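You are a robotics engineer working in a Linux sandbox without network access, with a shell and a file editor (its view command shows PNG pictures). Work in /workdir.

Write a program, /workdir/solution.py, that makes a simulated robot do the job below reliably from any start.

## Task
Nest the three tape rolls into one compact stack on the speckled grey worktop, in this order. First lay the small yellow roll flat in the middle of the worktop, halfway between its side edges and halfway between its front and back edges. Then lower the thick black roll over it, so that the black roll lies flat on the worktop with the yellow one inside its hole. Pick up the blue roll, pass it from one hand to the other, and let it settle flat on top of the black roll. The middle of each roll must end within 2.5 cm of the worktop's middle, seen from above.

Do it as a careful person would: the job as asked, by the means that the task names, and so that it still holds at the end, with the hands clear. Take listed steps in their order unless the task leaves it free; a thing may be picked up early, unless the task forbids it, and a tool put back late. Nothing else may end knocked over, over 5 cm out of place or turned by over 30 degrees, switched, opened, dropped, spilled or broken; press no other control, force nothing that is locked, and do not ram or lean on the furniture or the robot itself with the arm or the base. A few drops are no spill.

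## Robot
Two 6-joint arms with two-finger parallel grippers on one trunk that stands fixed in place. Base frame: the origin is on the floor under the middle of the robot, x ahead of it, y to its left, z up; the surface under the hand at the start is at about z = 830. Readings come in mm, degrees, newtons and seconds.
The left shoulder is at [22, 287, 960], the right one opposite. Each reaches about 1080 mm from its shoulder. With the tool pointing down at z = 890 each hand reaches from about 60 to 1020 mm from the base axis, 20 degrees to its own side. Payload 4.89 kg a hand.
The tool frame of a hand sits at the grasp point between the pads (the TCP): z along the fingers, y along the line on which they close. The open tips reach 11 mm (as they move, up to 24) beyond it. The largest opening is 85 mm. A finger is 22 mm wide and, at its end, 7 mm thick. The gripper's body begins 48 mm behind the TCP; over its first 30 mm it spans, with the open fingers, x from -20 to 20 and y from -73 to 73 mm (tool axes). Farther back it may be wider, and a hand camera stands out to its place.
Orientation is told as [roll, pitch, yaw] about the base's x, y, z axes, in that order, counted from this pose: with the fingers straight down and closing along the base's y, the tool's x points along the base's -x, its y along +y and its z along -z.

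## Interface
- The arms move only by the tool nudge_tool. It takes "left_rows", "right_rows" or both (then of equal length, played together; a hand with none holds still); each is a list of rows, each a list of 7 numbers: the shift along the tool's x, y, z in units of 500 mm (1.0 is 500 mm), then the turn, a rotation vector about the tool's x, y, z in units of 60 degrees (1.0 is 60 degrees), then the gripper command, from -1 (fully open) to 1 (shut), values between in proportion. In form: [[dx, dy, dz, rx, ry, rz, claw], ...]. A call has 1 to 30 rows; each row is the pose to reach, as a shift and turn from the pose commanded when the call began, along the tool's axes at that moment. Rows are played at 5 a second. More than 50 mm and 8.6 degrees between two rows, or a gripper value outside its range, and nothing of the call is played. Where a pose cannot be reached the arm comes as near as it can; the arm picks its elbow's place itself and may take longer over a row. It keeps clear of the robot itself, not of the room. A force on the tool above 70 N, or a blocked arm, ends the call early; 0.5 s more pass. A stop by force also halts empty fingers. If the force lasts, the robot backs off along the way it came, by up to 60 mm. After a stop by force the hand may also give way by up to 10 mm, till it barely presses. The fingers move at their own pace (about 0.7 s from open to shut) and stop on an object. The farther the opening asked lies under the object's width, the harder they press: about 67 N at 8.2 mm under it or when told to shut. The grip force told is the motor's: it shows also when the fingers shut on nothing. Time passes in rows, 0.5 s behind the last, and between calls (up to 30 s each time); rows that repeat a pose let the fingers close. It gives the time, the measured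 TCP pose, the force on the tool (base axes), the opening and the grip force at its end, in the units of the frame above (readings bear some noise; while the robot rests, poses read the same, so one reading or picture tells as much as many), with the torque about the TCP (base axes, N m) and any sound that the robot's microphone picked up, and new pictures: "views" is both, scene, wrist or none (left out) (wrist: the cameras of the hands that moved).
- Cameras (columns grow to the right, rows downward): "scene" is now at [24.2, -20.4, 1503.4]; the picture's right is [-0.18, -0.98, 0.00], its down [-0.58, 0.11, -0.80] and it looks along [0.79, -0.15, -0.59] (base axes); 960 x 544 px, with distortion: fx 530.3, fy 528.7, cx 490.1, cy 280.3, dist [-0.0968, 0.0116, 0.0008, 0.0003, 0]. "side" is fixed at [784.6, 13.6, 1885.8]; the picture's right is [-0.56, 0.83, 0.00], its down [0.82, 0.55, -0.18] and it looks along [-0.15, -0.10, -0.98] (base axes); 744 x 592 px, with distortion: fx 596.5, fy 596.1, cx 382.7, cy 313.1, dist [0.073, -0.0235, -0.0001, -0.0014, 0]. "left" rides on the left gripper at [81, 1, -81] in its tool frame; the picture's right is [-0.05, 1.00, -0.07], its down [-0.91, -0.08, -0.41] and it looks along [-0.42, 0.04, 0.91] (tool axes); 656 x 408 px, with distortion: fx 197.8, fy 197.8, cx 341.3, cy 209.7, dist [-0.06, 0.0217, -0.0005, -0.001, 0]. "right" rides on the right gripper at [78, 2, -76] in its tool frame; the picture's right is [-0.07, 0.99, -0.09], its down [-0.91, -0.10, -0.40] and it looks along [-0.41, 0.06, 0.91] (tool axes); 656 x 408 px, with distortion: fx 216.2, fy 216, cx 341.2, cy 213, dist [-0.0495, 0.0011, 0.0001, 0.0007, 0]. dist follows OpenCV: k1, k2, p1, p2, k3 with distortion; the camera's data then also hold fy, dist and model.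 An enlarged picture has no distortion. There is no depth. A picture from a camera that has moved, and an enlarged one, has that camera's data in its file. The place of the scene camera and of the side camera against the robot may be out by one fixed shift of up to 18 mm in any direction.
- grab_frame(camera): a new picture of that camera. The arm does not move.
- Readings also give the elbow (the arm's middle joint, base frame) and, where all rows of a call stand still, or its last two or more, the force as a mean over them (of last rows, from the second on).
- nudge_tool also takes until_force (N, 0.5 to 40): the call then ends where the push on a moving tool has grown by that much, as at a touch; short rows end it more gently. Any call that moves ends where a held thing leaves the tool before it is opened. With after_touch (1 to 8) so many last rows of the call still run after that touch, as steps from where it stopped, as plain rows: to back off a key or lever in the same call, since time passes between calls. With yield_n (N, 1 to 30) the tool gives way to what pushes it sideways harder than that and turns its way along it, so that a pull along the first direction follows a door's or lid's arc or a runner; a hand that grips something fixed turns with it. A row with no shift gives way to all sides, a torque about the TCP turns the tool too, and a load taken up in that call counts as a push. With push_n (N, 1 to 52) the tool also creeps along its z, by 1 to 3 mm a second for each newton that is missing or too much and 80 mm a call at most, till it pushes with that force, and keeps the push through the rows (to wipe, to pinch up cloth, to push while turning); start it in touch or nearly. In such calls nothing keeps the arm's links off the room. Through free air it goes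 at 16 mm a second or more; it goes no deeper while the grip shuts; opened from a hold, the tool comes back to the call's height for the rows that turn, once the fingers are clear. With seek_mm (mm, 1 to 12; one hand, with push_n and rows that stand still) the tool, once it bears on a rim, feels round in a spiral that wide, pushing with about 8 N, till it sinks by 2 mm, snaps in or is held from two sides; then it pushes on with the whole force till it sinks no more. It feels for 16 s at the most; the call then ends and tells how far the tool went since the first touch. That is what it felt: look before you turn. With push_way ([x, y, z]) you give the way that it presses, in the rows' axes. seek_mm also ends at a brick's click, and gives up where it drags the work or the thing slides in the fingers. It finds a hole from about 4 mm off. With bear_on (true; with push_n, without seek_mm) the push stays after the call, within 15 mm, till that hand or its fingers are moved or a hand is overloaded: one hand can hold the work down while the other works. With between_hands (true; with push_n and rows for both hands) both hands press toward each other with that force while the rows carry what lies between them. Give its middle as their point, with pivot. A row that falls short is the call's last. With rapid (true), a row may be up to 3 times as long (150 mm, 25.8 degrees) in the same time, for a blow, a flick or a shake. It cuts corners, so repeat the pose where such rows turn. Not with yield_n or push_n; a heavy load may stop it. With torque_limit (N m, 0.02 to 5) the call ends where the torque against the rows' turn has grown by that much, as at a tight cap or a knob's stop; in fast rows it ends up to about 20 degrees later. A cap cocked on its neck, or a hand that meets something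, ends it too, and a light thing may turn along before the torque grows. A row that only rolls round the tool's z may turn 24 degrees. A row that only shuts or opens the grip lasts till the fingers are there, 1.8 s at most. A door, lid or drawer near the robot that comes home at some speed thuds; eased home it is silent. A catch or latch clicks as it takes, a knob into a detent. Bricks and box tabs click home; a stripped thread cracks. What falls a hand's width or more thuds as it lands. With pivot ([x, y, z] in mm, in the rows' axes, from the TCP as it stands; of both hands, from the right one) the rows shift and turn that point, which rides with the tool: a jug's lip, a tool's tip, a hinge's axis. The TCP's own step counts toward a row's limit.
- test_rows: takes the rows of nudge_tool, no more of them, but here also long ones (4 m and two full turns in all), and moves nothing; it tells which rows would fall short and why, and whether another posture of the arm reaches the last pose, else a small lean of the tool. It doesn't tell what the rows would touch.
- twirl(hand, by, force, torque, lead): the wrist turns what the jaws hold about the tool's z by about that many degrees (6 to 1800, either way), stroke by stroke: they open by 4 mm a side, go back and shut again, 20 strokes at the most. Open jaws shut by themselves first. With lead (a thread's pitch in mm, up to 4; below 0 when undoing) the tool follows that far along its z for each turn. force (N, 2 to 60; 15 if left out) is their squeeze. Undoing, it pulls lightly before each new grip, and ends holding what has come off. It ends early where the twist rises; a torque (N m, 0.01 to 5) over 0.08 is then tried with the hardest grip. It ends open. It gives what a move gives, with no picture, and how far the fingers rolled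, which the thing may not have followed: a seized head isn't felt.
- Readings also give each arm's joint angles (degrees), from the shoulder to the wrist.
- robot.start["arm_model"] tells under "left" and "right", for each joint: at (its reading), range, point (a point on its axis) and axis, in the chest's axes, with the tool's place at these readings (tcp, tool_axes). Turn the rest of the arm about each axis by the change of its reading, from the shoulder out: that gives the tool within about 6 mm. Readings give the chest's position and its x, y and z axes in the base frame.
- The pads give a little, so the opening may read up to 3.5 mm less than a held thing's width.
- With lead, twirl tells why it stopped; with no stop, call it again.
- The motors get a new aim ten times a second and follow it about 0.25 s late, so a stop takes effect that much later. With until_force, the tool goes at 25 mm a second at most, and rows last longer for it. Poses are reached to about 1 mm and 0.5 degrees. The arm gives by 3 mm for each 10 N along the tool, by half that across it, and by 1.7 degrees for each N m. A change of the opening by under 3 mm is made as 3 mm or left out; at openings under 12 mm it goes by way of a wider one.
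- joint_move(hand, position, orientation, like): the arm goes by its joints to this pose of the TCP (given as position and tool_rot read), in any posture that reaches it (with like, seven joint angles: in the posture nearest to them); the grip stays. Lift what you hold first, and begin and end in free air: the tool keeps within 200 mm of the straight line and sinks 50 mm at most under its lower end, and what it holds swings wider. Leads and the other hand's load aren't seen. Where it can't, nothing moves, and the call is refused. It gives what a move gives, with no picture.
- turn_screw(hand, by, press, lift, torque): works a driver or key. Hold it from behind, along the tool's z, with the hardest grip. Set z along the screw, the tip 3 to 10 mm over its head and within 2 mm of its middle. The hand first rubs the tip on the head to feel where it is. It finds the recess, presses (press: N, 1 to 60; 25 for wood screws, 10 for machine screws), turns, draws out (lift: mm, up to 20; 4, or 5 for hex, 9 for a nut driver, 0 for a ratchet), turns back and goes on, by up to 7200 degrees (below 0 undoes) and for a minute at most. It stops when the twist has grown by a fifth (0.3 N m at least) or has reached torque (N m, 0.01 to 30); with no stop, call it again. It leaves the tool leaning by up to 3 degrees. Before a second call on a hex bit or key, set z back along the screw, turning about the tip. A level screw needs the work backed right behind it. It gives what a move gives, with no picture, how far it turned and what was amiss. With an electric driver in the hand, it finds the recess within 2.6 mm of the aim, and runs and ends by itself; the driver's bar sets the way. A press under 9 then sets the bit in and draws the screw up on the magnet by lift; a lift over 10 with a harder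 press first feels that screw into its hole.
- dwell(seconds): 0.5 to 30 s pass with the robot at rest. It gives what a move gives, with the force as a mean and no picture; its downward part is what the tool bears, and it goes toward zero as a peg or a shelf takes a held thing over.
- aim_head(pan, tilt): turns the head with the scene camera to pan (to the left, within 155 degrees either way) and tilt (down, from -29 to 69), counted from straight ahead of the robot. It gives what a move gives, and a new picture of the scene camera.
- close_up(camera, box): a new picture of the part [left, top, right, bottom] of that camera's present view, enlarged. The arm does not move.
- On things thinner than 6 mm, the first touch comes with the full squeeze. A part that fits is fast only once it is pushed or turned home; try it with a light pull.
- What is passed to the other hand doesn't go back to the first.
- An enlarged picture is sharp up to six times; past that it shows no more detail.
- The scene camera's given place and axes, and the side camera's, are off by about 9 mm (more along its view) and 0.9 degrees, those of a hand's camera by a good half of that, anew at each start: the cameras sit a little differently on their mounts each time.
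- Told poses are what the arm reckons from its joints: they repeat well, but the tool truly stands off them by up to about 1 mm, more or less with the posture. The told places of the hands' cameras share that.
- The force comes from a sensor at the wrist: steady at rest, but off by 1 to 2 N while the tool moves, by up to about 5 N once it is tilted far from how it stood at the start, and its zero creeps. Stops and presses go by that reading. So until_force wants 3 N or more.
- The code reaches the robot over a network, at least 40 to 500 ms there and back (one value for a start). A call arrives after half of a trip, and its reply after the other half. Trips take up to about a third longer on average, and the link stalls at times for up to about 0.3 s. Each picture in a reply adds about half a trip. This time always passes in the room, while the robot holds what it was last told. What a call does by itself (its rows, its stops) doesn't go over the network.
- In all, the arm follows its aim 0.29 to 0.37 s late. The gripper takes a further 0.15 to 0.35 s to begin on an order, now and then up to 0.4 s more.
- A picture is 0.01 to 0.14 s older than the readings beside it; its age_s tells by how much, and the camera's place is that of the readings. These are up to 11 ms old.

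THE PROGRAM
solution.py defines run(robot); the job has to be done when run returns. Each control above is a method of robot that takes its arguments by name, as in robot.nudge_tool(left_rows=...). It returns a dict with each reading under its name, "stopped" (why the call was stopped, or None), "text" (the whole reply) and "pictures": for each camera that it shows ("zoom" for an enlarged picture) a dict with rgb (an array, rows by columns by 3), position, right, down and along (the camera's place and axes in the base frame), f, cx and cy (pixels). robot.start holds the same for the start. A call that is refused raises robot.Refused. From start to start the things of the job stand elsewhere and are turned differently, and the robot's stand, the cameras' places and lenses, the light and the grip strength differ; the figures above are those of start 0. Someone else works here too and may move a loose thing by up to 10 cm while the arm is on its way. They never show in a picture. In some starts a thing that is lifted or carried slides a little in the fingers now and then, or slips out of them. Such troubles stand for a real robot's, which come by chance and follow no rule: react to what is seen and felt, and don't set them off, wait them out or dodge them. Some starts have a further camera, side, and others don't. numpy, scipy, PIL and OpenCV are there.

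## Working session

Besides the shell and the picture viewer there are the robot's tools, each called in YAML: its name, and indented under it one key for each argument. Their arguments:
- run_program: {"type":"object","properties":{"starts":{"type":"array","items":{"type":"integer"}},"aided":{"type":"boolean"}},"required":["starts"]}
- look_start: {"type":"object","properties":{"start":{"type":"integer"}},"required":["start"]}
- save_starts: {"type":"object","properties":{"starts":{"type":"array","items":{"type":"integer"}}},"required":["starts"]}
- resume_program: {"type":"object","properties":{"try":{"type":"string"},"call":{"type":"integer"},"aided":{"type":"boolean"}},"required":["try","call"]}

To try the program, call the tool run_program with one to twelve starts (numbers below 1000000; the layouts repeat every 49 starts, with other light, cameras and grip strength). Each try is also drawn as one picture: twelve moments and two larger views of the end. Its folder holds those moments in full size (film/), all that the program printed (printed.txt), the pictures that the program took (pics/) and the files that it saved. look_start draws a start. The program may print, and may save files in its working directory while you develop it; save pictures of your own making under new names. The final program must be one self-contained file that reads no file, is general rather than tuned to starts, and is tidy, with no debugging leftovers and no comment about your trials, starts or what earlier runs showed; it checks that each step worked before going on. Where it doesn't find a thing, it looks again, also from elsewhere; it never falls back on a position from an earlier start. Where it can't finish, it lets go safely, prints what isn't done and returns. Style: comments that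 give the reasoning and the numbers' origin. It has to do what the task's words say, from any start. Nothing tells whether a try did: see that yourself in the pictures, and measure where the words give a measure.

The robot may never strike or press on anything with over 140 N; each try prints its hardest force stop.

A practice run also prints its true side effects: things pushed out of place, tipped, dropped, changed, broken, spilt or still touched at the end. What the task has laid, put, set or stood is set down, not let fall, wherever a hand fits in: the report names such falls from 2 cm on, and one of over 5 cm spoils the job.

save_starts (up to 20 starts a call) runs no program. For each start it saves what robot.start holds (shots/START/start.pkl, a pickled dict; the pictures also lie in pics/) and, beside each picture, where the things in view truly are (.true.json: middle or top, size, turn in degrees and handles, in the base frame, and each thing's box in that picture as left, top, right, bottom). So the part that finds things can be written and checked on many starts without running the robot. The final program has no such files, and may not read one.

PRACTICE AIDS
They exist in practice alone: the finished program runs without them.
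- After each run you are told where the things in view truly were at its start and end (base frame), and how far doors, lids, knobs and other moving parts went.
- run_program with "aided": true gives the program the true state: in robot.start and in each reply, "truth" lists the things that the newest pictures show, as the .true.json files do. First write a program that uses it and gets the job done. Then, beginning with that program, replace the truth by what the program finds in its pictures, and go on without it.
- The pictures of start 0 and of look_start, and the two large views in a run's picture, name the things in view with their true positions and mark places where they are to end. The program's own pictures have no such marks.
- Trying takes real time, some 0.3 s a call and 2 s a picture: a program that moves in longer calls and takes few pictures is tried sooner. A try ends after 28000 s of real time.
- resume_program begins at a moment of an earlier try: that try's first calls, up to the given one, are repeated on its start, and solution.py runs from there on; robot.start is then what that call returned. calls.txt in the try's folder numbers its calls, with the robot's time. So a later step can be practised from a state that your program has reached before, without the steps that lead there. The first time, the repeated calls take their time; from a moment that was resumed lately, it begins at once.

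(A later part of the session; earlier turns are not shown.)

run_program:
  starts: [0,2,6,8,10,19,25,32]
  aided: true

```text
start 0: the program ran to its end; ended at 242 s after 155 calls; force stops 0; side effects: none; picture: runs/008_start0/film.png
truly, at the start (base frame, mm): insulating tape middle [647.0, -59.0, 839.0], turned -126.0 degrees; hobby chest worktop top [878.0, -162.0, 830.0], turned -138.0 degrees; duct tape middle [864.0, 19.0, 853.0], turned -134.0 degrees; masking tape middle [747.0, -115.0, 842.0], turned 43.0 degrees; purple filament spool middle [637.0, -592.0, 880.0], turned -125.0 degrees; paint brush middle [863.0, -354.0, 838.0], turned -67.0 degrees; green filament spool middle [495.0, -673.0, 880.0], turned -129.0 degrees; mug middle [1011.0, -275.0, 878.0], turned 84.0 degrees
truly, at the end (base frame, mm): insulating tape middle [876.0, -162.0, 839.0], turned -145.0 degrees; hobby chest worktop top [878.0, -162.0, 830.0], turned -138.0 degrees; duct tape middle [877.0, -162.0, 853.0], turned -145.0 degrees; masking tape middle [877.0, -162.0, 888.0], turned -57.0 degrees; lid middle [290.0, -699.0, 948.0], turned -114.0 degrees; green filament spool middle [495.0, -673.0, 880.0], turned -129.0 degrees; silica bead jar middle [290.0, -699.0, 905.0], turned -114.0 degrees; purple filament spool middle [637.0, -592.0, 880.0], turned -125.0 degrees
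truly, parts that move: top hobby chest drawer slides from 0 (shut) to 424 (open) mm: 0 at the start, 0 to 0 on the way, 0 at the end; second hobby chest drawer slides from 0 (shut) to 424 (open) mm: 0 at the start, 0 to 0 on the way, 0 at the end; third hobby chest drawer slides from 0 (shut) to 424 (open) mm: 0 at the start, 0 to 0 on the way, 0 at the end
3.6] true [747.0, -115.0, 842.0] t0 ERR [ 0.3 -0.  -0.9] 0.0 0.1s
   #109 shut left blue gap 19.2 exp 20.3 [1.5, 0.4, -0.9] [-0.04, 0.1, -0.04]
   #113 gripped left blue q0.98 [ 747.8 -117.   882.6] t0.8 [53.3 39.3 23.6] true [747.0, -117.0, 884.0] t0 ERR [ 0.8 -0.  -1.4] 0.8 0.0s
   meeting [ 743.9 -170.9  904.5] [-80.   31.2  -0.2] side -1 lean 45 head 80 0.9s
   #117 gripped left blue q0.98 [ 702.3 -186.7  886.9] t0.6 [53.3 39.3 23.6] true [702.0, -187.0, 888.0] t1 ERR [ 0.3  0.3 -1.1] -0.4 0.0s
   #121 gripped right blue q1.00 [ 702.2 -186.   886.6] t0.9 [53.3 39.3 23.6] true [702.0, -186.0, 888.0] t1 ERR [ 0.2 -0.  -1.4] -0.1 0.0s
   #126 shut right blue gap 19.9 exp 21.5 [-1.2, 0.2, -0.2] [0.15, -0.28, 0.6]
   #132 gripped right blue q1.00 [ 701.6 -188.8  885.4] t1.0 [53.3 39.3 23.6] true [701.0, -189.0, 887.0] t1 ERR [ 0.6  0.2 -1.6] -0.0 0.0s
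   laying right [ 855.1 -124.4  903.6] [20.5 44.7 -0.5] 0.0s
   #136 gripped right blue q0.99 [ 782.8 -197.2  901.5] t0.5 [53.3 39.3 23.6] true [782.0, -197.0, 902.0] t1 ERR [ 0.8 -0.2 -0.5] -0.5 0.0s
   #138 confirm right black q0.99 [ 877.2 -161.9  852.1] t0.0 [54.7 39.2 45.7] true [877.0, -162.0, 853.0] t0 ERR [ 0.2  0.1 -0.9] 0.0 0.0s
   laying right [ 855.3 -124.7  903.7] [20.5 44.6 -0.5] 0.0s
   #142 gripped right blue q1.00 [ 877.  -162.8  900.1] t0.4 [53.3 39.3 23.6] true [876.0, -163.0, 901.0] t0 ERR [ 1.   0.2 -0.9] 0.4 0.0s
   #147 STOP stopped in row 9 (right hand): the force on the tool changed by as much as was asked; the commanded pose now l [-0.2, -0.1, 0.1] [-0.3, 0.2, 0.8]
   #151 confirm scene blue q1.00 [ 876.5 -161.8  886.8] t0.0 [52.8 39.8 23.6] true [877.0, -162.0, 888.0] t0 ERR [-0.5  0.2 -1.2] 0.0 0.1s
   #151 confirm scene black q1.00 [ 876.6 -162.1  852.1] t0.0 [54.4 39.2 45.7] true [877.0, -162.0, 853.0] t0 ERR [-0.4 -0.1 -0.9] 0.0 0.1s
   #151 confirm scene yellow q0.00 None true [876.0, -162.0, 839.0] t0 0.0s
   #151 flat scene yellow q0.00 None true [876.0, -162.0, 839.0] t0 0.2s
   #151 askew scene yellow q0.00 None true [876.0, -162.0, 839.0] t0 1.4s
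   #151 confirm scene yellow q0.00 None true [876.0, -162.0, 839.0] t0 0.0s
   #151 flat scene yellow q0.00 None true [876.0, -162.0, 839.0] t0 0.2s
   #151 askew scene yellow q0.00 None true [876.0, -162.0, 839.0] t0 1.4s
   #154 confirm right yellow q0.93 [ 876.4 -161.8  837.8] t0.0 [28.4 18.2 17. ] true [876.0, -162.0, 839.0] t0 ERR [ 0.4  0.2 -1.2] 0.0 0.1s
done; off the middle by 0 mm (blue), 0 mm (black), 0 mm (yellow)
.
.
.

start 2: the program ran to its end; ended at 287 s after 163 calls; force stops 0; side effects: none; picture: runs/008_start2/film.png
truly, at the start (base frame, mm): insulating tape middle [983.0, -73.0, 896.0], turned 37.0 degrees; hobby chest worktop top [926.0, 19.0, 886.0], turned -131.0 degrees; duct tape middle [920.0, 326.0, 911.0], turned -56.0 degrees; masking tape middle [813.0, 109.0, 899.0], turned 153.0 degrees; purple filament spool middle [714.0, -445.0, 939.0], turned -91.0 degrees
truly, at the end (base frame, mm): insulating tape middle [924.0, 18.0, 896.0], turned 43.0 degrees; hobby chest worktop top [926.0, 19.0, 886.0], turned -131.0 degrees; duct tape middle [923.0, 19.0, 911.0], turned -82.0 degrees; masking tape middle [923.0, 19.0, 948.0], turned 11.0 degrees; lid middle [412.0, -688.0, 1013.0], turned -131.0 degrees; silica bead jar middle [412.0, -688.0, 967.0], turned -131.0 degrees; green filament spool middle [555.0, -629.0, 939.0], turned -102.0 degrees; purple filament spool middle [714.0, -445.0, 939.0], turned -91.0 degrees; white desiccant cup middle [304.0, -798.0, 953.0], turned -131.0 degrees
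truly, parts that move: top hobby chest drawer slides from 0 (shut) to 456 (open) mm: 0 at the start, 0 to 0 on the way, 0 at the end; second hobby chest drawer slides from 0 (shut) to 456 (open) mm: 0 at the start, 0 to 0 on the way, 0 at the end; third hobby chest drawer slides from 0 (shut) to 456 (open) mm: 0 at the start, 0 to 0 on the way, 0 at the end
6 gripped left blue q0.98 [813.1 109.4 940.2] t0.4 [57.3 42.2 25.5] true [813.0, 109.0, 941.0] t0 ERR [ 0.1  0.4 -0.8] 0.4 0.0s
   meeting [762.7 172.8 961. ] [-120.    30.3   -0.6] side 1 lean 50 head 80 0.8s
   #120 gripped left blue q0.99 [800.1 142.7 943.6] t3.9 [57.3 42.2 25.5] true [800.0, 143.0, 944.0] t4 ERR [ 0.1 -0.3 -0.4] -0.1 0.0s
   meeting [762.3 172.9 962.4] [-120.    26.3   -1.6] side 1 lean 50 head 80 0.8s
   #124 gripped left blue q0.99 [800.3 143.6 944. ] t0.3 [57.3 42.2 25.5] true [800.0, 144.0, 945.0] t0 ERR [ 0.3 -0.4 -1. ] 0.3 0.0s
   #128 gripped right blue q0.96 [800.2 144.3 944. ] t0.6 [57.3 42.2 25.5] true [800.0, 144.0, 945.0] t0 ERR [ 0.2  0.3 -1. ] 0.6 0.0s
   #133 shut right blue gap 22.1 exp 23.5 [-2.4, 7.6, 1.3] [-0.76, -0.27, -1.45]
   #139 gripped right blue q0.94 [799.3 141.7 943.9] t1.0 [57.3 42.2 25.5] true [800.0, 141.0, 945.0] t1 ERR [-0.7  0.7 -1.1] 0.0 0.0s
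   laying right [940.2 -23.7 962.7] [30.  48.8 -0.7] 0.0s
   #143 gripped right blue q0.95 [835.7 -31.9 962.4] t1.0 [57.3 42.2 25.5] true [835.0, -32.0, 963.0] t1 ERR [ 0.7  0.1 -0.6] -0.0 0.0s
   #145 confirm right black q0.92 [923.3  19.2 910.3] t0.0 [58.6 42.2 49.2] true [923.0, 19.0, 911.0] t0 ERR [ 0.3  0.2 -0.7] 0.0 0.1s
   laying right [941.4 -23.1 961.6] [30.  48.5  0.5] 0.0s
   #149 gripped right blue q0.99 [924.   19.9 960.3] t1.0 [57.3 42.2 25.5] true [923.0, 19.0, 961.0] t1 ERR [ 1.   0.9 -0.7] 0.0 0.0s
   #155 STOP stopped in row 8 (right hand): the force on the tool changed by as much as was asked; the commanded pose now l [0.4, -0.2, 0.0] [-1.9, 3.9, 2.8]
   #159 confirm scene blue q1.00 [922.5  18.9 947.6] t0.0 [57.1 42.8 25.5] true [923.0, 19.0, 948.0] t0 ERR [-0.5 -0.1 -0.4] 0.0 0.0s
   #159 confirm scene black q1.00 [922.5  18.9 910.3] t0.0 [58.4 42.2 49.2] true [923.0, 19.0, 911.0] t0 ERR [-0.5 -0.1 -0.7] 0.0 0.0s
   #159 confirm scene yellow q0.00 None true [924.0, 18.0, 896.0] t0 0.0s
   #159 flat scene yellow q0.00 None true [924.0, 18.0, 896.0] t0 0.2s
   #159 askew scene yellow q0.00 None true [924.0, 18.0, 896.0] t0 1.3s
   #159 confirm scene yellow q0.00 None true [924.0, 18.0, 896.0] t0 0.0s
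   #159 flat scene yellow q0.00 None true [924.0, 18.0, 896.0] t0 0.2s
   #159 askew scene yellow q0.00 None true [924.0, 18.0, 896.0] t0 1.4s
   #162 confirm left yellow q0.97 [923.5  18.1 895.6] t0.0 [32.8 21.4 19.8] true [924.0, 18.0, 896.0] t0 ERR [-0.5  0.1 -0.4] 0.0 0.1s
done; off the middle by 2 mm (blue), 2 mm (black), 2 mm (yellow)
.
.
.

start 6: the program ran to its end; ended at 330 s after 157 calls; force stops 0; side effects: none; picture: runs/008_start6/film.png
truly, at the start (base frame, mm): insulating tape middle [841.0, -125.0, 865.0], turned 152.0 degrees; hobby chest worktop top [903.0, -201.0, 856.0], turned -139.0 degrees; duct tape middle [910.0, 55.0, 880.0], turned 78.0 degrees; masking tape middle [702.0, -223.0, 868.0], turned 145.0 degrees; purple filament spool middle [644.0, -613.0, 907.0], turned -51.0 degrees; paint brush middle [861.0, -463.0, 864.0], turned -91.0 degrees
truly, at the end (base frame, mm): insulating tape middle [899.0, -203.0, 865.0], turned 147.0 degrees; hobby chest worktop top [903.0, -201.0, 856.0], turned -139.0 degrees; duct tape middle [899.0, -203.0, 880.0], turned 60.0 degrees; masking tape middle [898.0, -204.0, 915.0], turned 12.0 degrees; purple filament spool middle [644.0, -613.0, 907.0], turned -51.0 degrees; lid middle [324.0, -798.0, 977.0], turned -139.0 degrees; green filament spool middle [480.0, -746.0, 907.0], turned -140.0 degrees; silica bead jar middle [324.0, -798.0, 933.0], turned -139.0 degrees
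truly, parts that move: top hobby chest drawer slides from 0 (shut) to 434 (open) mm: 0 at the start, 0 to 0 on the way, 0 at the end; second hobby chest drawer slides from 0 (shut) to 434 (open) mm: 0 at the start, 0 to 0 on the way, 0 at the end; third hobby chest drawer slides from 0 (shut) to 434 (open) mm: 0 at the start, 0 to 0 on the way, 0 at the end
24.3] true [702.0, -223.0, 868.0] t0 ERR [ 0.6  0.3 -0.6] 0.0 0.0s
   #110 shut left blue gap 18.9 exp 20.6 [0.7, -0.2, 0.2] [-0.04, 0.15, -0.05]
   #114 gripped left blue q0.98 [ 702.7 -223.2  909.1] t0.8 [54.6 40.3 24.3] true [702.0, -223.0, 910.0] t0 ERR [ 0.7 -0.2 -0.9] 0.8 0.0s
   meeting [ 658.  -213.3  930.2] [-100.    30.4    0.3] side 1 lean 50 head 100 0.9s
   #118 gripped left blue q0.99 [ 700.1 -227.   912.1] t0.6 [54.6 40.3 24.3] true [700.0, -227.0, 913.0] t1 ERR [ 0.1 -0.  -0.9] -0.4 0.0s
   #122 gripped right blue q0.98 [ 699.6 -225.9  912.7] t1.8 [54.6 40.3 24.3] true [700.0, -227.0, 913.0] t1 ERR [-0.4  1.1 -0.3] 0.8 0.0s
   #127 shut right blue gap 21.3 exp 22.6 [1.1, 4.5, 0.9] [-0.11, 0.06, -0.51]
   #133 gripped right blue q1.00 [ 699.2 -229.6  911.6] t0.5 [54.6 40.3 24.3] true [699.0, -230.0, 912.0] t1 ERR [ 0.2  0.4 -0.4] -0.5 0.0s
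   laying right [ 904.8 -248.   931. ] [17.5 48.4 -1.5] 0.0s
   #137 gripped right blue q0.94 [ 803.7 -233.9  927.7] t0.9 [54.6 40.3 24.3] true [803.0, -234.0, 929.0] t0 ERR [ 0.7  0.1 -1.3] 0.9 0.0s
   #139 confirm right black q0.94 [ 899.6 -203.   878.7] t0.0 [55.9 40.1 46.7] true [899.0, -203.0, 880.0] t0 ERR [ 0.6 -0.  -1.3] 0.0 0.1s
   laying right [ 905.5 -247.8  930.7] [17.5 49.  -0.7] 0.0s
   #143 gripped right blue q0.99 [ 899.7 -202.5  927.1] t0.5 [54.6 40.3 24.3] true [899.0, -203.0, 928.0] t0 ERR [ 0.7  0.5 -0.9] 0.5 0.0s
   #149 STOP stopped in row 9 (right hand): the force on the tool changed by as much as was asked; the commanded pose now l [0.0, 0.6, 0.7] [1.7, 1.5, 2.7]
   #153 confirm scene blue q1.00 [ 897.9 -204.   914.2] t0.0 [54.2 40.9 24.3] true [898.0, -204.0, 915.0] t0 ERR [-0.1 -0.  -0.8] 0.0 0.1s
   #153 confirm scene black q1.00 [ 898.9 -203.4  878.7] t0.0 [55.6 40.1 46.7] true [899.0, -203.0, 880.0] t0 ERR [-0.1 -0.4 -1.3] 0.0 0.0s
   #153 confirm scene yellow q0.00 None true [899.0, -203.0, 865.0] t0 0.0s
   #153 flat scene yellow q0.00 None true [899.0, -203.0, 865.0] t0 0.2s
   #153 askew scene yellow q0.00 None true [899.0, -203.0, 865.0] t0 1.5s
   #153 confirm scene yellow q0.00 None true [899.0, -203.0, 865.0] t0 0.0s
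   #153 flat scene yellow q0.00 None true [899.0, -203.0, 865.0] t0 0.2s
   #153 askew scene yellow q0.00 None true [899.0, -203.0, 865.0] t0 1.5s
   #156 confirm right yellow q0.98 [ 899.7 -202.6  864.1] t0.0 [29.7 19.  17.6] true [899.0, -203.0, 865.0] t0 ERR [ 0.7  0.4 -0.9] 0.0 0.0s
done; off the middle by 3 mm (blue), 2 mm (black), 1 mm (yellow)
.
.
.

start 8: the program ran to its end; ended at 295 s after 179 calls; force stops 0; side effects: none; picture: runs/008_start8/film.png
truly, at the start (base frame, mm): insulating tape middle [707.0, 75.0, 828.0], turned 56.0 degrees; hobby chest worktop top [920.0, 19.0, 819.0], turned -131.0 degrees; duct tape middle [1006.0, 235.0, 842.0], turned -134.0 degrees; masking tape middle [613.0, -16.0, 831.0], turned 18.0 degrees; purple filament spool middle [712.0, -447.0, 868.0], turned -31.0 degrees; green filament spool middle [575.0, -530.0, 868.0], turned -141.0 degrees
truly, at the end (base frame, mm): insulating tape middle [919.0, 19.0, 828.0], turned 59.0 degrees; hobby chest worktop top [920.0, 19.0, 819.0], turned -131.0 degrees; duct tape middle [919.0, 19.0, 842.0], turned -121.0 degrees; masking tape middle [919.0, 19.0, 876.0], turned 109.0 degrees; lid middle [449.0, -632.0, 936.0], turned -131.0 degrees; silica bead jar middle [449.0, -632.0, 894.0], turned -131.0 degrees; green filament spool middle [575.0, -530.0, 868.0], turned -141.0 degrees; white desiccant cup middle [349.0, -733.0, 884.0], turned -131.0 degrees; purple filament spool middle [712.0, -447.0, 868.0], turned -31.0 degrees
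truly, parts that move: top hobby chest drawer slides from 0 (shut) to 419 (open) mm: 0 at the start, 0 to 0 on the way, 0 at the end; second hobby chest drawer slides from 0 (shut) to 419 (open) mm: 0 at the start, 0 to 0 on the way, 0 at the end; third hobby chest drawer slides from 0 (shut) to 419 (open) mm: 0 at the start, 0 to 0 on the way, 0 at the end
.0 0.1s
   #131 confirm right blue q0.97 [669.5 -34.6 831. ] t0.0 [52.9 38.9 23.4] true [669.0, -35.0, 831.0] t0 ERR [ 0.5  0.4 -0. ] 0.0 0.1s
   #132 shut right blue gap 17.6 exp 20.2 [-0.2, 1.0, 0.5] [-0.24, -0.02, 0.0]
   #136 gripped right blue q0.99 [667.9 -34.5 873.5] t1.2 [52.8 38.9 23.4] true [668.0, -35.0, 874.0] t1 ERR [-0.1  0.5 -0.5] 0.2 0.0s
   meeting [785.5 -44.1 894.6] [80.  30.2 -1.1] side 1 lean 50 head -80 0.9s
   #140 gripped right blue q1.00 [744.7 -29.9 875.8] t0.2 [52.8 38.9 23.4] true [745.0, -30.0, 876.0] t0 ERR [-0.3  0.1 -0.2] 0.2 0.0s
   #144 gripped left blue q0.99 [744.7 -30.7 875.5] t0.7 [52.8 38.9 23.4] true [745.0, -30.0, 876.0] t1 ERR [-0.3 -0.7 -0.5] -0.3 0.0s
   #150 shut left blue gap 20.4 exp 22.1 [1.9, -4.1, 0.7] [0.24, 0.41, -1.07]
   #156 gripped left blue q0.99 [745.3 -27.3 874.8] t1.5 [52.8 38.9 23.4] true [744.0, -27.0, 875.0] t1 ERR [ 1.3 -0.3 -0.2] 0.5 0.0s
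   laying left [886.3  -9.5 893.1] [-37.   50.5  -1.2] 0.0s
   #160 gripped left blue q0.98 [837.8  80.1 890.9] t1.2 [52.8 38.9 23.4] true [837.0, 80.0, 891.0] t1 ERR [ 0.8  0.1 -0.1] 0.2 0.0s
   #162 confirm left black q0.99 [920.2  18.7 841.9] t0.0 [54.2 39.  45.2] true [919.0, 19.0, 842.0] t0 ERR [ 1.2 -0.3 -0.1] 0.0 0.1s
   laying left [888.3 -10.6 891.9] [-37.   50.1   0.2] 0.0s
   #166 gripped left blue q0.99 [920.2  18.2 889. ] t1.3 [52.8 38.9 23.4] true [919.0, 18.0, 889.0] t1 ERR [1.2 0.2 0. ] 0.3 0.0s
   #171 STOP stopped in row 9 (left hand): the force on the tool changed by as much as was asked; the commanded pose now li [2.5, -2.2, 1.6] [0.5, 0.8, -0.5]
   #175 confirm scene blue q1.00 [918.7  18.8 876.2] t0.0 [52.1 39.3 23.4] true [919.0, 19.0, 876.0] t0 ERR [-0.3 -0.2  0.2] 0.0 0.0s
   #175 confirm scene black q1.00 [918.9  19.2 841.9] t0.0 [53.8 39.  45.2] true [919.0, 19.0, 842.0] t0 ERR [-0.1  0.2 -0.1] 0.0 0.0s
   #175 confirm scene yellow q0.00 None true [919.0, 19.0, 828.0] t0 0.0s
   #175 flat scene yellow q0.00 None true [919.0, 19.0, 828.0] t0 0.2s
   #175 askew scene yellow q0.00 None true [919.0, 19.0, 828.0] t0 1.3s
   #175 confirm scene yellow q0.00 None true [919.0, 19.0, 828.0] t0 0.0s
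   #175 flat scene yellow q0.00 None true [919.0, 19.0, 828.0] t0 0.2s
   #175 askew scene yellow q0.00 None true [919.0, 19.0, 828.0] t0 1.3s
   #178 confirm left yellow q0.98 [919.8  19.2 827.9] t0.0 [29.  18.6 17.2] true [919.0, 19.0, 828.0] t0 ERR [ 0.8  0.2 -0.1] 0.0 0.1s
done; off the middle by 2 mm (blue), 1 mm (black), 1 mm (yellow)
.
.
.

start 10: the program ran to its end; ended at 299 s after 154 calls; force stops 0; side effects: none; picture: runs/008_start10/film.png
truly, at the start (base frame, mm): insulating tape middle [715.0, 122.0, 934.0], turned -29.0 degrees; hobby chest worktop top [883.0, -40.0, 924.0], turned -133.0 degrees; duct tape middle [1041.0, 140.0, 949.0], turned 129.0 degrees; masking tape middle [613.0, 11.0, 937.0], turned 36.0 degrees
truly, at the end (base frame, mm): insulating tape middle [880.0, -40.0, 934.0], turned -45.0 degrees; hobby chest worktop top [883.0, -40.0, 924.0], turned -133.0 degrees; duct tape middle [880.0, -40.0, 949.0], turned 139.0 degrees; masking tape middle [880.0, -41.0, 988.0], turned -96.0 degrees; green filament spool middle [474.0, -642.0, 979.0], turned -143.0 degrees; lid middle [328.0, -753.0, 1055.0], turned -133.0 degrees; purple filament spool middle [650.0, -466.0, 979.0], turned -34.0 degrees; silica bead jar middle [328.0, -753.0, 1008.0], turned -133.0 degrees
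truly, parts that move: top hobby chest drawer slides from 0 (shut) to 471 (open) mm: 0 at the start, 0 to 0 on the way, 0 at the end; second hobby chest drawer slides from 0 (shut) to 471 (open) mm: 0 at the start, 0 to 0 on the way, 0 at the end
e q0.98 [613.   10.8 936.9] t0.0 [58.8 43.3 26.2] true [613.0, 11.0, 937.0] t0 ERR [ 0.  -0.2 -0.1] 0.0 0.1s
   #109 shut left blue gap 19.2 exp 21.8 [-0.2, -2.8, -0.3] [0.3, -0.03, 0.18]
   #113 gripped left blue q0.99 [612.3  10.8 979.6] t0.6 [58.8 43.4 26.2] true [612.0, 11.0, 980.0] t1 ERR [ 0.3 -0.2 -0.4] -0.4 0.0s
   meeting [586.   -0.3 999. ] [-100.    30.2   -0.5] side 1 lean 45 head 100 0.8s
   #117 gripped left blue q0.99 [631.6 -14.5 981.5] t0.4 [58.8 43.4 26.2] true [632.0, -14.0, 982.0] t0 ERR [-0.4 -0.5 -0.5] 0.4 0.0s
   #121 gripped right blue q0.97 [631.7 -14.1 982.1] t1.4 [58.8 43.4 26.2] true [632.0, -14.0, 982.0] t0 ERR [-0.3 -0.1  0.1] 1.4 0.0s
   #127 shut right blue gap 22.0 exp 23.1 [2.3, 1.8, -0.9] [0.15, -0.08, -0.34]
   #133 gripped right blue q0.97 [630.5 -15.8 982.3] t0.3 [58.8 43.4 26.2] true [631.0, -16.0, 982.0] t0 ERR [-0.5  0.2  0.3] 0.3 0.0s
   laying right [ 895.5  -86.  1002.7] [27.9 43.7 -1.2] 0.0s
   #137 gripped right blue q0.93 [ 790.2  -87.4 1001.3] t1.0 [58.8 43.4 26.2] true [789.0, -88.0, 1001.0] t0 ERR [1.2 0.6 0.3] 1.0 0.0s
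   #139 confirm right black q0.96 [880.  -40.3 949.1] t0.0 [60.3 43.5 50.7] true [880.0, -40.0, 949.0] t0 ERR [ 0.  -0.3  0.1] 0.0 0.0s
   laying right [ 896.4  -86.6 1002.9] [27.8 44.6 -0.9] 0.0s
   #143 gripped right blue q0.99 [ 880.   -40.  1001.5] t0.2 [58.8 43.4 26.2] true [879.0, -40.0, 1002.0] t1 ERR [ 1.  -0.  -0.5] -0.8 0.0s
   #146 STOP stopped in row 9 (right hand): the force on the tool changed by as much as was asked; the commanded pose now l [0.4, -0.5, -0.2] [0.8, 0.7, 2.0]
   #150 confirm scene blue q1.00 [879.4 -41.3 987.6] t0.0 [58.6 44.  26.2] true [880.0, -41.0, 988.0] t0 ERR [-0.6 -0.3 -0.4] 0.0 0.0s
   #150 confirm scene black q1.00 [879.3 -40.2 949.1] t0.0 [60.3 43.5 50.7] true [880.0, -40.0, 949.0] t0 ERR [-0.7 -0.2  0.1] 0.0 0.0s
   #150 confirm scene yellow q0.00 None true [880.0, -40.0, 934.0] t0 0.0s
   #150 flat scene yellow q0.00 None true [880.0, -40.0, 934.0] t0 0.3s
   #150 askew scene yellow q0.00 None true [880.0, -40.0, 934.0] t0 1.3s
   #150 confirm scene yellow q0.00 None true [880.0, -40.0, 934.0] t0 0.0s
   #150 flat scene yellow q0.00 None true [880.0, -40.0, 934.0] t0 0.3s
   #150 askew scene yellow q0.00 None true [880.0, -40.0, 934.0] t0 1.3s
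   #153 confirm right yellow q0.95 [881.1 -40.  933.7] t0.0 [33.7 21.4 20. ] true [880.0, -40.0, 934.0] t0 ERR [ 1.1  0.  -0.3] 0.0 0.1s
done; off the middle by 3 mm (blue), 2 mm (black), 1 mm (yellow)
.
.
.

start 19: the program ran to its end; ended at 183 s after 95 calls; force stops 0; side effects: none; picture: runs/008_start19/film.png
truly, at the start (base frame, mm): insulating tape middle [641.0, -32.0, 940.0], turned -19.0 degrees; hobby chest worktop top [888.0, -36.0, 930.0], turned -135.0 degrees; duct tape middle [1028.0, 104.0, 956.0], turned 157.0 degrees; masking tape middle [715.0, -136.0, 943.0], turned -135.0 degrees; purple filament spool middle [608.0, -465.0, 986.0], turned -95.0 degrees
truly, at the end (base frame, mm): insulating tape middle [886.0, -37.0, 940.0], turned -75.0 degrees; hobby chest worktop top [888.0, -36.0, 930.0], turned -135.0 degrees; duct tape middle [1089.0, 103.0, 956.0], turned 157.0 degrees; masking tape middle [715.0, -136.0, 943.0], turned -135.0 degrees; green filament spool middle [478.0, -626.0, 986.0], turned -176.0 degrees; purple filament spool middle [608.0, -465.0, 986.0], turned -95.0 degrees; lid middle [303.0, -738.0, 1063.0], turned -135.0 degrees; silica bead jar middle [303.0, -738.0, 1015.0], turned -135.0 degrees
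truly, parts that move: top hobby chest drawer slides from 0 (shut) to 477 (open) mm: 0 at the start, 0 to 0 on the way, 0 at the end; second hobby chest drawer slides from 0 (shut) to 477 (open) mm: 0 at the start, 0 to 0 on the way, 0 at the end
e 0.7s
   picking left black None 0.6s
   picking right black None 0.7s
setback: no hand can get at the black roll
   #89 confirm scene blue q1.00 [ 714.7 -135.3  942.6] t0.0 [59.1 44.9 26.7] true [715.0, -136.0, 943.0] t0 ERR [-0.3  0.7 -0.4] 0.0 0.0s
   #89 confirm scene black q1.00 [1089.4  102.7  955. ] t0.0 [60.8 45.1 51.4] true [1089.0, 103.0, 956.0] t0 ERR [ 0.4 -0.3 -1. ] 0.0 0.0s
   #89 confirm scene yellow q1.00 [886.3 -36.6 939.6] t0.0 [32.7 23.  20.7] true [886.0, -37.0, 940.0] t0 ERR [ 0.3  0.4 -0.4] 0.0 0.0s
   picking left black None 0.6s
   picking right black None 0.8s
   picking left black None 0.6s
   picking right black None 0.7s
setback: no hand can get at the black roll
   #91 confirm scene blue q1.00 [ 714.7 -135.3  942.6] t0.0 [59.1 44.9 26.7] true [715.0, -136.0, 943.0] t0 ERR [-0.3  0.7 -0.4] 0.0 0.0s
   #91 confirm scene black q1.00 [1089.4  102.7  955. ] t0.0 [60.8 45.1 51.4] true [1089.0, 103.0, 956.0] t0 ERR [ 0.4 -0.3 -1. ] 0.0 0.0s
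   #91 confirm scene yellow q1.00 [886.3 -36.6 939.6] t0.0 [32.7 23.  20.7] true [886.0, -37.0, 940.0] t0 ERR [ 0.3  0.4 -0.4] 0.0 0.1s
   picking left black None 0.6s
   picking right black None 0.8s
   picking left black None 0.6s
   picking right black None 0.8s
setback: no hand can get at the black roll
   #93 confirm scene blue q1.00 [ 714.7 -135.3  942.6] t0.0 [59.1 44.9 26.7] true [715.0, -136.0, 943.0] t0 ERR [-0.3  0.7 -0.4] 0.0 0.0s
   #93 confirm scene black q1.00 [1089.4  102.7  955. ] t0.0 [60.8 45.1 51.4] true [1089.0, 103.0, 956.0] t0 ERR [ 0.4 -0.3 -1. ] 0.0 0.0s
   #93 confirm scene yellow q1.00 [886.3 -36.6 939.6] t0.0 [32.7 23.  20.7] true [886.0, -37.0, 940.0] t0 ERR [ 0.3  0.4 -0.4] 0.0 0.0s
   picking left black None 0.5s
   picking right black None 0.5s
   picking left black None 0.5s
   picking right black None 0.6s
setback: no hand can get at the black roll
   #95 confirm scene blue q1.00 [ 714.7 -135.3  942.6] t0.0 [59.1 44.9 26.7] true [715.0, -136.0, 943.0] t0 ERR [-0.3  0.7 -0.4] 0.0 0.0s
   #95 confirm scene black q1.00 [1089.4  102.7  955. ] t0.0 [60.8 45.1 51.4] true [1089.0, 103.0, 956.0] t0 ERR [ 0.4 -0.3 -1. ] 0.0 0.0s
   #95 confirm scene yellow q1.00 [886.3 -36.6 939.6] t0.0 [32.7 23.  20.7] true [886.0, -37.0, 940.0] t0 ERR [ 0.3  0.4 -0.4] 0.0 0.0s
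   picking left black None 0.5s
   picking right black None 0.5s
   picking left black None 0.5s
   picking right black None 0.5s
setback: no hand can get at the black roll
not done: the black, the blue roll
.
.
.

start 25: the program ran to its end; ended at 248 s after 153 calls; force stops 0; side effects: none; picture: runs/008_start25/film.png
truly, at the start (base frame, mm): insulating tape middle [661.0, -114.0, 919.0], turned -5.0 degrees; hobby chest worktop top [912.0, -227.0, 909.0], turned -141.0 degrees; duct tape middle [852.0, -29.0, 934.0], turned -131.0 degrees; masking tape middle [728.0, -253.0, 922.0], turned 130.0 degrees; purple filament spool middle [551.0, -578.0, 964.0], turned -40.0 degrees
truly, at the end (base frame, mm): insulating tape middle [910.0, -226.0, 919.0], turned -19.0 degrees; hobby chest worktop top [912.0, -227.0, 909.0], turned -141.0 degrees; duct tape middle [910.0, -226.0, 934.0], turned -143.0 degrees; masking tape middle [910.0, -226.0, 973.0], turned -6.0 degrees; purple filament spool middle [551.0, -578.0, 964.0], turned -40.0 degrees; green filament spool middle [392.0, -758.0, 964.0], turned 160.0 degrees
truly, parts that move: top hobby chest drawer slides from 0 (shut) to 467 (open) mm: 0 at the start, 0 to 0 on the way, 0 at the end; second hobby chest drawer slides from 0 (shut) to 467 (open) mm: 0 at the start, 0 to 0 on the way, 0 at the end; third hobby chest drawer slides from 0 (shut) to 467 (open) mm: 0 at the start, 0 to 0 on the way, 0 at the end
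[58.8 43.3 26.1] true [728.0, -253.0, 922.0] t0 ERR [ 0.5 -0.3  0.6] 0.0 0.0s
   #107 shut left blue gap 21.1 exp 21.6 [-0.7, 0.2, 1.9] [-0.01, 0.08, 0.08]
   #111 gripped left blue q0.99 [ 728.4 -253.   964.6] t0.4 [58.8 43.3 26.1] true [728.0, -253.0, 965.0] t1 ERR [ 0.4  0.  -0.4] -0.6 0.0s
   meeting [ 689.3 -237.3  984.4] [-100.    30.3   -0.5] side 1 lean 45 head 100 0.7s
   #115 gripped left blue q0.99 [ 735.3 -251.8  967.5] t0.4 [58.8 43.3 26.1] true [735.0, -251.0, 968.0] t0 ERR [ 0.3 -0.8 -0.5] 0.4 0.0s
   #119 gripped right blue q0.98 [ 734.7 -251.2  968.1] t1.1 [58.8 43.3 26.1] true [735.0, -251.0, 968.0] t0 ERR [-0.3 -0.2  0.1] 1.1 0.0s
   #124 shut right blue gap 21.6 exp 23.1 [-1.2, 0.4, -0.6] [0.24, -0.19, -0.52]
   #130 gripped right blue q0.99 [ 735.1 -252.5  967.8] t0.2 [58.8 43.3 26.1] true [735.0, -253.0, 968.0] t0 ERR [ 0.1  0.5 -0.2] 0.2 0.0s
   laying right [ 916.3 -273.2  989. ] [15.9 43.9 -0.8] 0.0s
   #134 gripped right blue q0.96 [ 813.9 -253.3  987.8] t0.4 [58.8 43.3 26.1] true [813.0, -254.0, 987.0] t0 ERR [0.9 0.7 0.8] 0.4 0.0s
   #136 confirm right black q0.93 [ 910.6 -225.6  934.8] t0.0 [60.5 43.3 50.4] true [910.0, -226.0, 934.0] t0 ERR [0.6 0.4 0.8] 0.0 0.1s
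   laying right [ 917.2 -272.8  988.3] [15.9 44.  -0.6] 0.0s
   #140 gripped right blue q0.99 [ 910.2 -226.1  986.8] t0.0 [58.8 43.3 26.1] true [910.0, -227.0, 986.0] t0 ERR [0.2 0.9 0.8] 0.0 0.0s
   #145 STOP stopped in row 9 (right hand): the force on the tool changed by as much as was asked; the commanded pose now l [-0.1, 0.0, -0.1] [-2.1, -2.1, 2.3]
   #149 confirm scene blue q1.00 [ 910. -226.  973.] t0.0 [58.1 44.1 26.1] true [910.0, -226.0, 973.0] t0 ERR [-0. -0.  0.] 0.0 0.0s
   #149 confirm scene black q1.00 [ 910.1 -226.2  934.8] t0.0 [59.8 43.3 50.4] true [910.0, -226.0, 934.0] t0 ERR [ 0.1 -0.2  0.8] 0.0 0.0s
   #149 confirm scene yellow q0.00 None true [910.0, -226.0, 919.0] t0 0.0s
   #149 flat scene yellow q0.00 None true [910.0, -226.0, 919.0] t0 0.2s
   #149 askew scene yellow q0.00 None true [910.0, -226.0, 919.0] t0 1.3s
   #149 confirm scene yellow q0.00 None true [910.0, -226.0, 919.0] t0 0.0s
   #149 flat scene yellow q0.00 None true [910.0, -226.0, 919.0] t0 0.2s
   #149 askew scene yellow q0.00 None true [910.0, -226.0, 919.0] t0 1.3s
   #152 confirm right yellow q0.96 [ 910.2 -226.   919.1] t0.0 [32.  20.7 19.1] true [910.0, -226.0, 919.0] t0 ERR [ 0.2 -0.   0.1] 0.0 0.1s
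done; off the middle by 1 mm (blue), 1 mm (black), 1 mm (yellow)
.
.
.

start 32: the program ran to its end; ended at 268 s after 157 calls; force stops 0; side effects: none; picture: runs/008_start32/film.png
truly, at the start (base frame, mm): insulating tape middle [981.0, -192.0, 831.0], turned -161.0 degrees; hobby chest worktop top [914.0, -120.0, 823.0], turned -135.0 degrees; duct tape middle [991.0, -2.0, 845.0], turned 43.0 degrees; masking tape middle [659.0, -171.0, 835.0], turned -44.0 degrees; purple filament spool middle [655.0, -513.0, 872.0], turned -75.0 degrees; paint brush middle [832.0, -338.0, 830.0], turned -84.0 degrees
truly, at the end (base frame, mm): insulating tape middle [912.0, -118.0, 831.0], turned -152.0 degrees; hobby chest worktop top [914.0, -120.0, 823.0], turned -135.0 degrees; duct tape middle [911.0, -118.0, 845.0], turned 18.0 degrees; masking tape middle [911.0, -119.0, 880.0], turned -171.0 degrees; lid middle [394.0, -731.0, 939.0], turned -135.0 degrees; green filament spool middle [528.0, -638.0, 872.0], turned -145.0 degrees; silica bead jar middle [394.0, -731.0, 897.0], turned -135.0 degrees; purple filament spool middle [655.0, -513.0, 872.0], turned -75.0 degrees; white desiccant cup middle [287.0, -823.0, 886.0], turned -135.0 degrees
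truly, parts that move: top hobby chest drawer slides from 0 (shut) to 418 (open) mm: 0 at the start, 0 to 0 on the way, 0 at the end; second hobby chest drawer slides from 0 (shut) to 418 (open) mm: 0 at the start, 0 to 0 on the way, 0 at the end; third hobby chest drawer slides from 0 (shut) to 418 (open) mm: 0 at the start, 0 to 0 on the way, 0 at the end
ue [659.0, -171.0, 835.0] t0 ERR [ 0.7 -0.8 -1.2] 0.0 0.0s
   #110 shut left blue gap 19.1 exp 20.0 [-0.5, 0.2, 1.5] [0.07, 0.03, -0.01]
   #114 gripped left blue q1.00 [ 659.9 -172.   875.3] t0.7 [52.4 38.7 23.2] true [660.0, -172.0, 877.0] t0 ERR [-0.1  0.  -1.7] 0.7 0.0s
   meeting [ 646.3 -129.2  896.8] [-100.    30.6   -0.2] side 1 lean 50 head 100 0.9s
   #118 gripped left blue q1.00 [ 686.8 -144.1  879.2] t0.3 [52.4 38.7 23.2] true [687.0, -144.0, 881.0] t1 ERR [-0.2 -0.1 -1.8] -0.7 0.0s
   #122 gripped right blue q1.00 [ 686.8 -143.5  879.8] t0.8 [52.4 38.7 23.2] true [687.0, -144.0, 881.0] t1 ERR [-0.2  0.5 -1.2] -0.2 0.0s
   #128 shut right blue gap 22.8 exp 21.9 [-1.8, -0.8, -3.2] [0.73, -0.15, -1.0]
   #134 gripped right blue q0.99 [ 687.8 -145.   880.2] t0.8 [52.4 38.7 23.2] true [688.0, -146.0, 881.0] t1 ERR [-0.2  1.  -0.8] -0.2 0.0s
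   laying right [ 917.1 -159.1  894.1] [22.5 49.9 -0.9] 0.0s
   #138 gripped right blue q0.98 [ 817.4 -156.9  893.7] t0.6 [52.4 38.7 23.2] true [816.0, -157.0, 894.0] t0 ERR [ 1.4  0.1 -0.3] 0.6 0.0s
   #140 confirm right black q0.99 [ 911.6 -118.3  844.6] t0.0 [53.7 38.5 44.9] true [911.0, -118.0, 845.0] t0 ERR [ 0.6 -0.3 -0.4] 0.0 0.0s
   laying right [ 918.5 -159.4  893.3] [22.5 50.3 -0.3] 0.0s
   #144 gripped right blue q1.00 [ 912.2 -118.6  892.3] t0.4 [52.4 38.7 23.2] true [911.0, -119.0, 893.0] t1 ERR [ 1.2  0.4 -0.7] -0.6 0.0s
   #149 STOP stopped in row 9 (right hand): the force on the tool changed by as much as was asked; the commanded pose now l [0.0, -0.4, -0.3] [-1.4, -1.0, -0.3]
   #153 confirm scene blue q1.00 [ 910.2 -119.   878.7] t0.0 [51.7 39.4 23.2] true [911.0, -119.0, 880.0] t0 ERR [-0.8 -0.  -1.3] 0.0 0.0s
   #153 confirm scene black q1.00 [ 911.  -118.1  844.6] t0.0 [53.3 38.5 44.9] true [911.0, -118.0, 845.0] t0 ERR [-0.  -0.1 -0.4] 0.0 0.0s
   #153 confirm scene yellow q0.00 None true [912.0, -118.0, 831.0] t0 0.0s
   #153 flat scene yellow q0.00 None true [912.0, -118.0, 831.0] t0 0.2s
   #153 askew scene yellow q0.00 None true [912.0, -118.0, 831.0] t0 1.4s
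   #153 confirm scene yellow q0.00 None true [912.0, -118.0, 831.0] t0 0.0s
   #153 flat scene yellow q0.00 None true [912.0, -118.0, 831.0] t0 0.2s
   #153 askew scene yellow q0.00 None true [912.0, -118.0, 831.0] t0 1.3s
   #156 confirm right yellow q0.96 [ 912.1 -118.2  830.5] t0.0 [28.2 17.9 16.7] true [912.0, -118.0, 831.0] t0 ERR [ 0.1 -0.2 -0.5] 0.0 0.1s
done; off the middle by 2 mm (blue), 2 mm (black), 1 mm (yellow)
.
.
.
```

```bash
cd /workdir/runs; for d in 008_*; do echo == $d; grep -B2 -m2 setback $d/printed.txt | cut -c1-170; grep gripped $d/printed.txt | awk '{for(i=1;i<=NF;i++) if($i ~ /^t[0-9]+\.[0-9]$/ && substr($i,2)+0>2) print}' | cut -c1-170; done; grep picking 008_start19/printed.txt | head -8
```

```text
== 008_start0
   #85 gripped right black q0.88 [ 784.2 -196.4  897.7] t2.9 [54.7 39.1 45.7] true [784.0, -197.0, 899.0] t3 ERR [ 0.2  0.6 -1.3] -0.1 0.0s
== 008_start10
== 008_start19
   picking right black None 1.0s
   #65 confirm left black q0.18 None true [1089.0, 103.0, 956.0] t0 0.1s
setback: the black roll is no longer where it was
--
   picking left black None 0.6s
   picking right black None 0.7s
setback: no hand can get at the black roll
== 008_start2
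   picking right black None 1.1s
   #65 confirm left black q0.24 None true [867.0, 297.0, 911.0] t0 0.1s
setback: the black roll is no longer where it was
   #51 gripped right yellow q0.99 [983.7 -71.9 938.4] t2.7 [32.3 21.5 19.8] true [983.0, -73.0, 938.0] t0 ERR [0.7 1.1 0.4] 2.7 0.0s
   #120 gripped left blue q0.99 [800.1 142.7 943.6] t3.9 [57.3 42.2 25.5] true [800.0, 143.0, 944.0] t4 ERR [ 0.1 -0.3 -0.4] -0.1 0.0s
== 008_start25
== 008_start32
   #88 gripped right black q0.99 [ 912.6 -118.3  874.6] t2.3 [53.6 38.5 44.9] true [912.0, -118.0, 876.0] t3 ERR [ 0.6 -0.3 -1.4] -0.7 0.0s
== 008_start6
   picking right black 3.3 side -1 lean 25 head 41 0.6s
   #65 confirm right black q0.24 None true [928.0, -18.0, 880.0] t0 0.1s
setback: the black roll is no longer where it was
== 008_start8
   picking right blue 0.0 side 1 lean 30 head 39 0.0s
   #117 confirm left blue q0.00 None true [669.0, -35.0, 831.0] t0 0.0s
setback: the blue roll is no longer where it was
   #55 gripped left yellow q0.94 [919.8  21.6 840.3] t2.7 [28.  18.8 17.2] true [919.0, 21.0, 841.0] t1 ERR [ 0.8  0.6 -0.7] 1.7 0.0s
   #103 gripped left black q0.91 [921.5  19.5 873.3] t4.9 [54.  38.8 45.2] true [921.0, 19.0, 873.0] t5 ERR [0.5 0.5 0.3] -0.1 0.0s
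   picking left yellow 0.1 side 0 lean 20 head -41 0.1s
   picking right yellow 0.0 side 0 lean 20 head 74 0.1s
   picking left black 5.8 side 1 lean 35 head -43 0.8s
   picking right black None 1.0s
   picking left black None 0.7s
   picking right black None 0.7s
   picking left black None 0.6s
   picking right black None 0.7s
```

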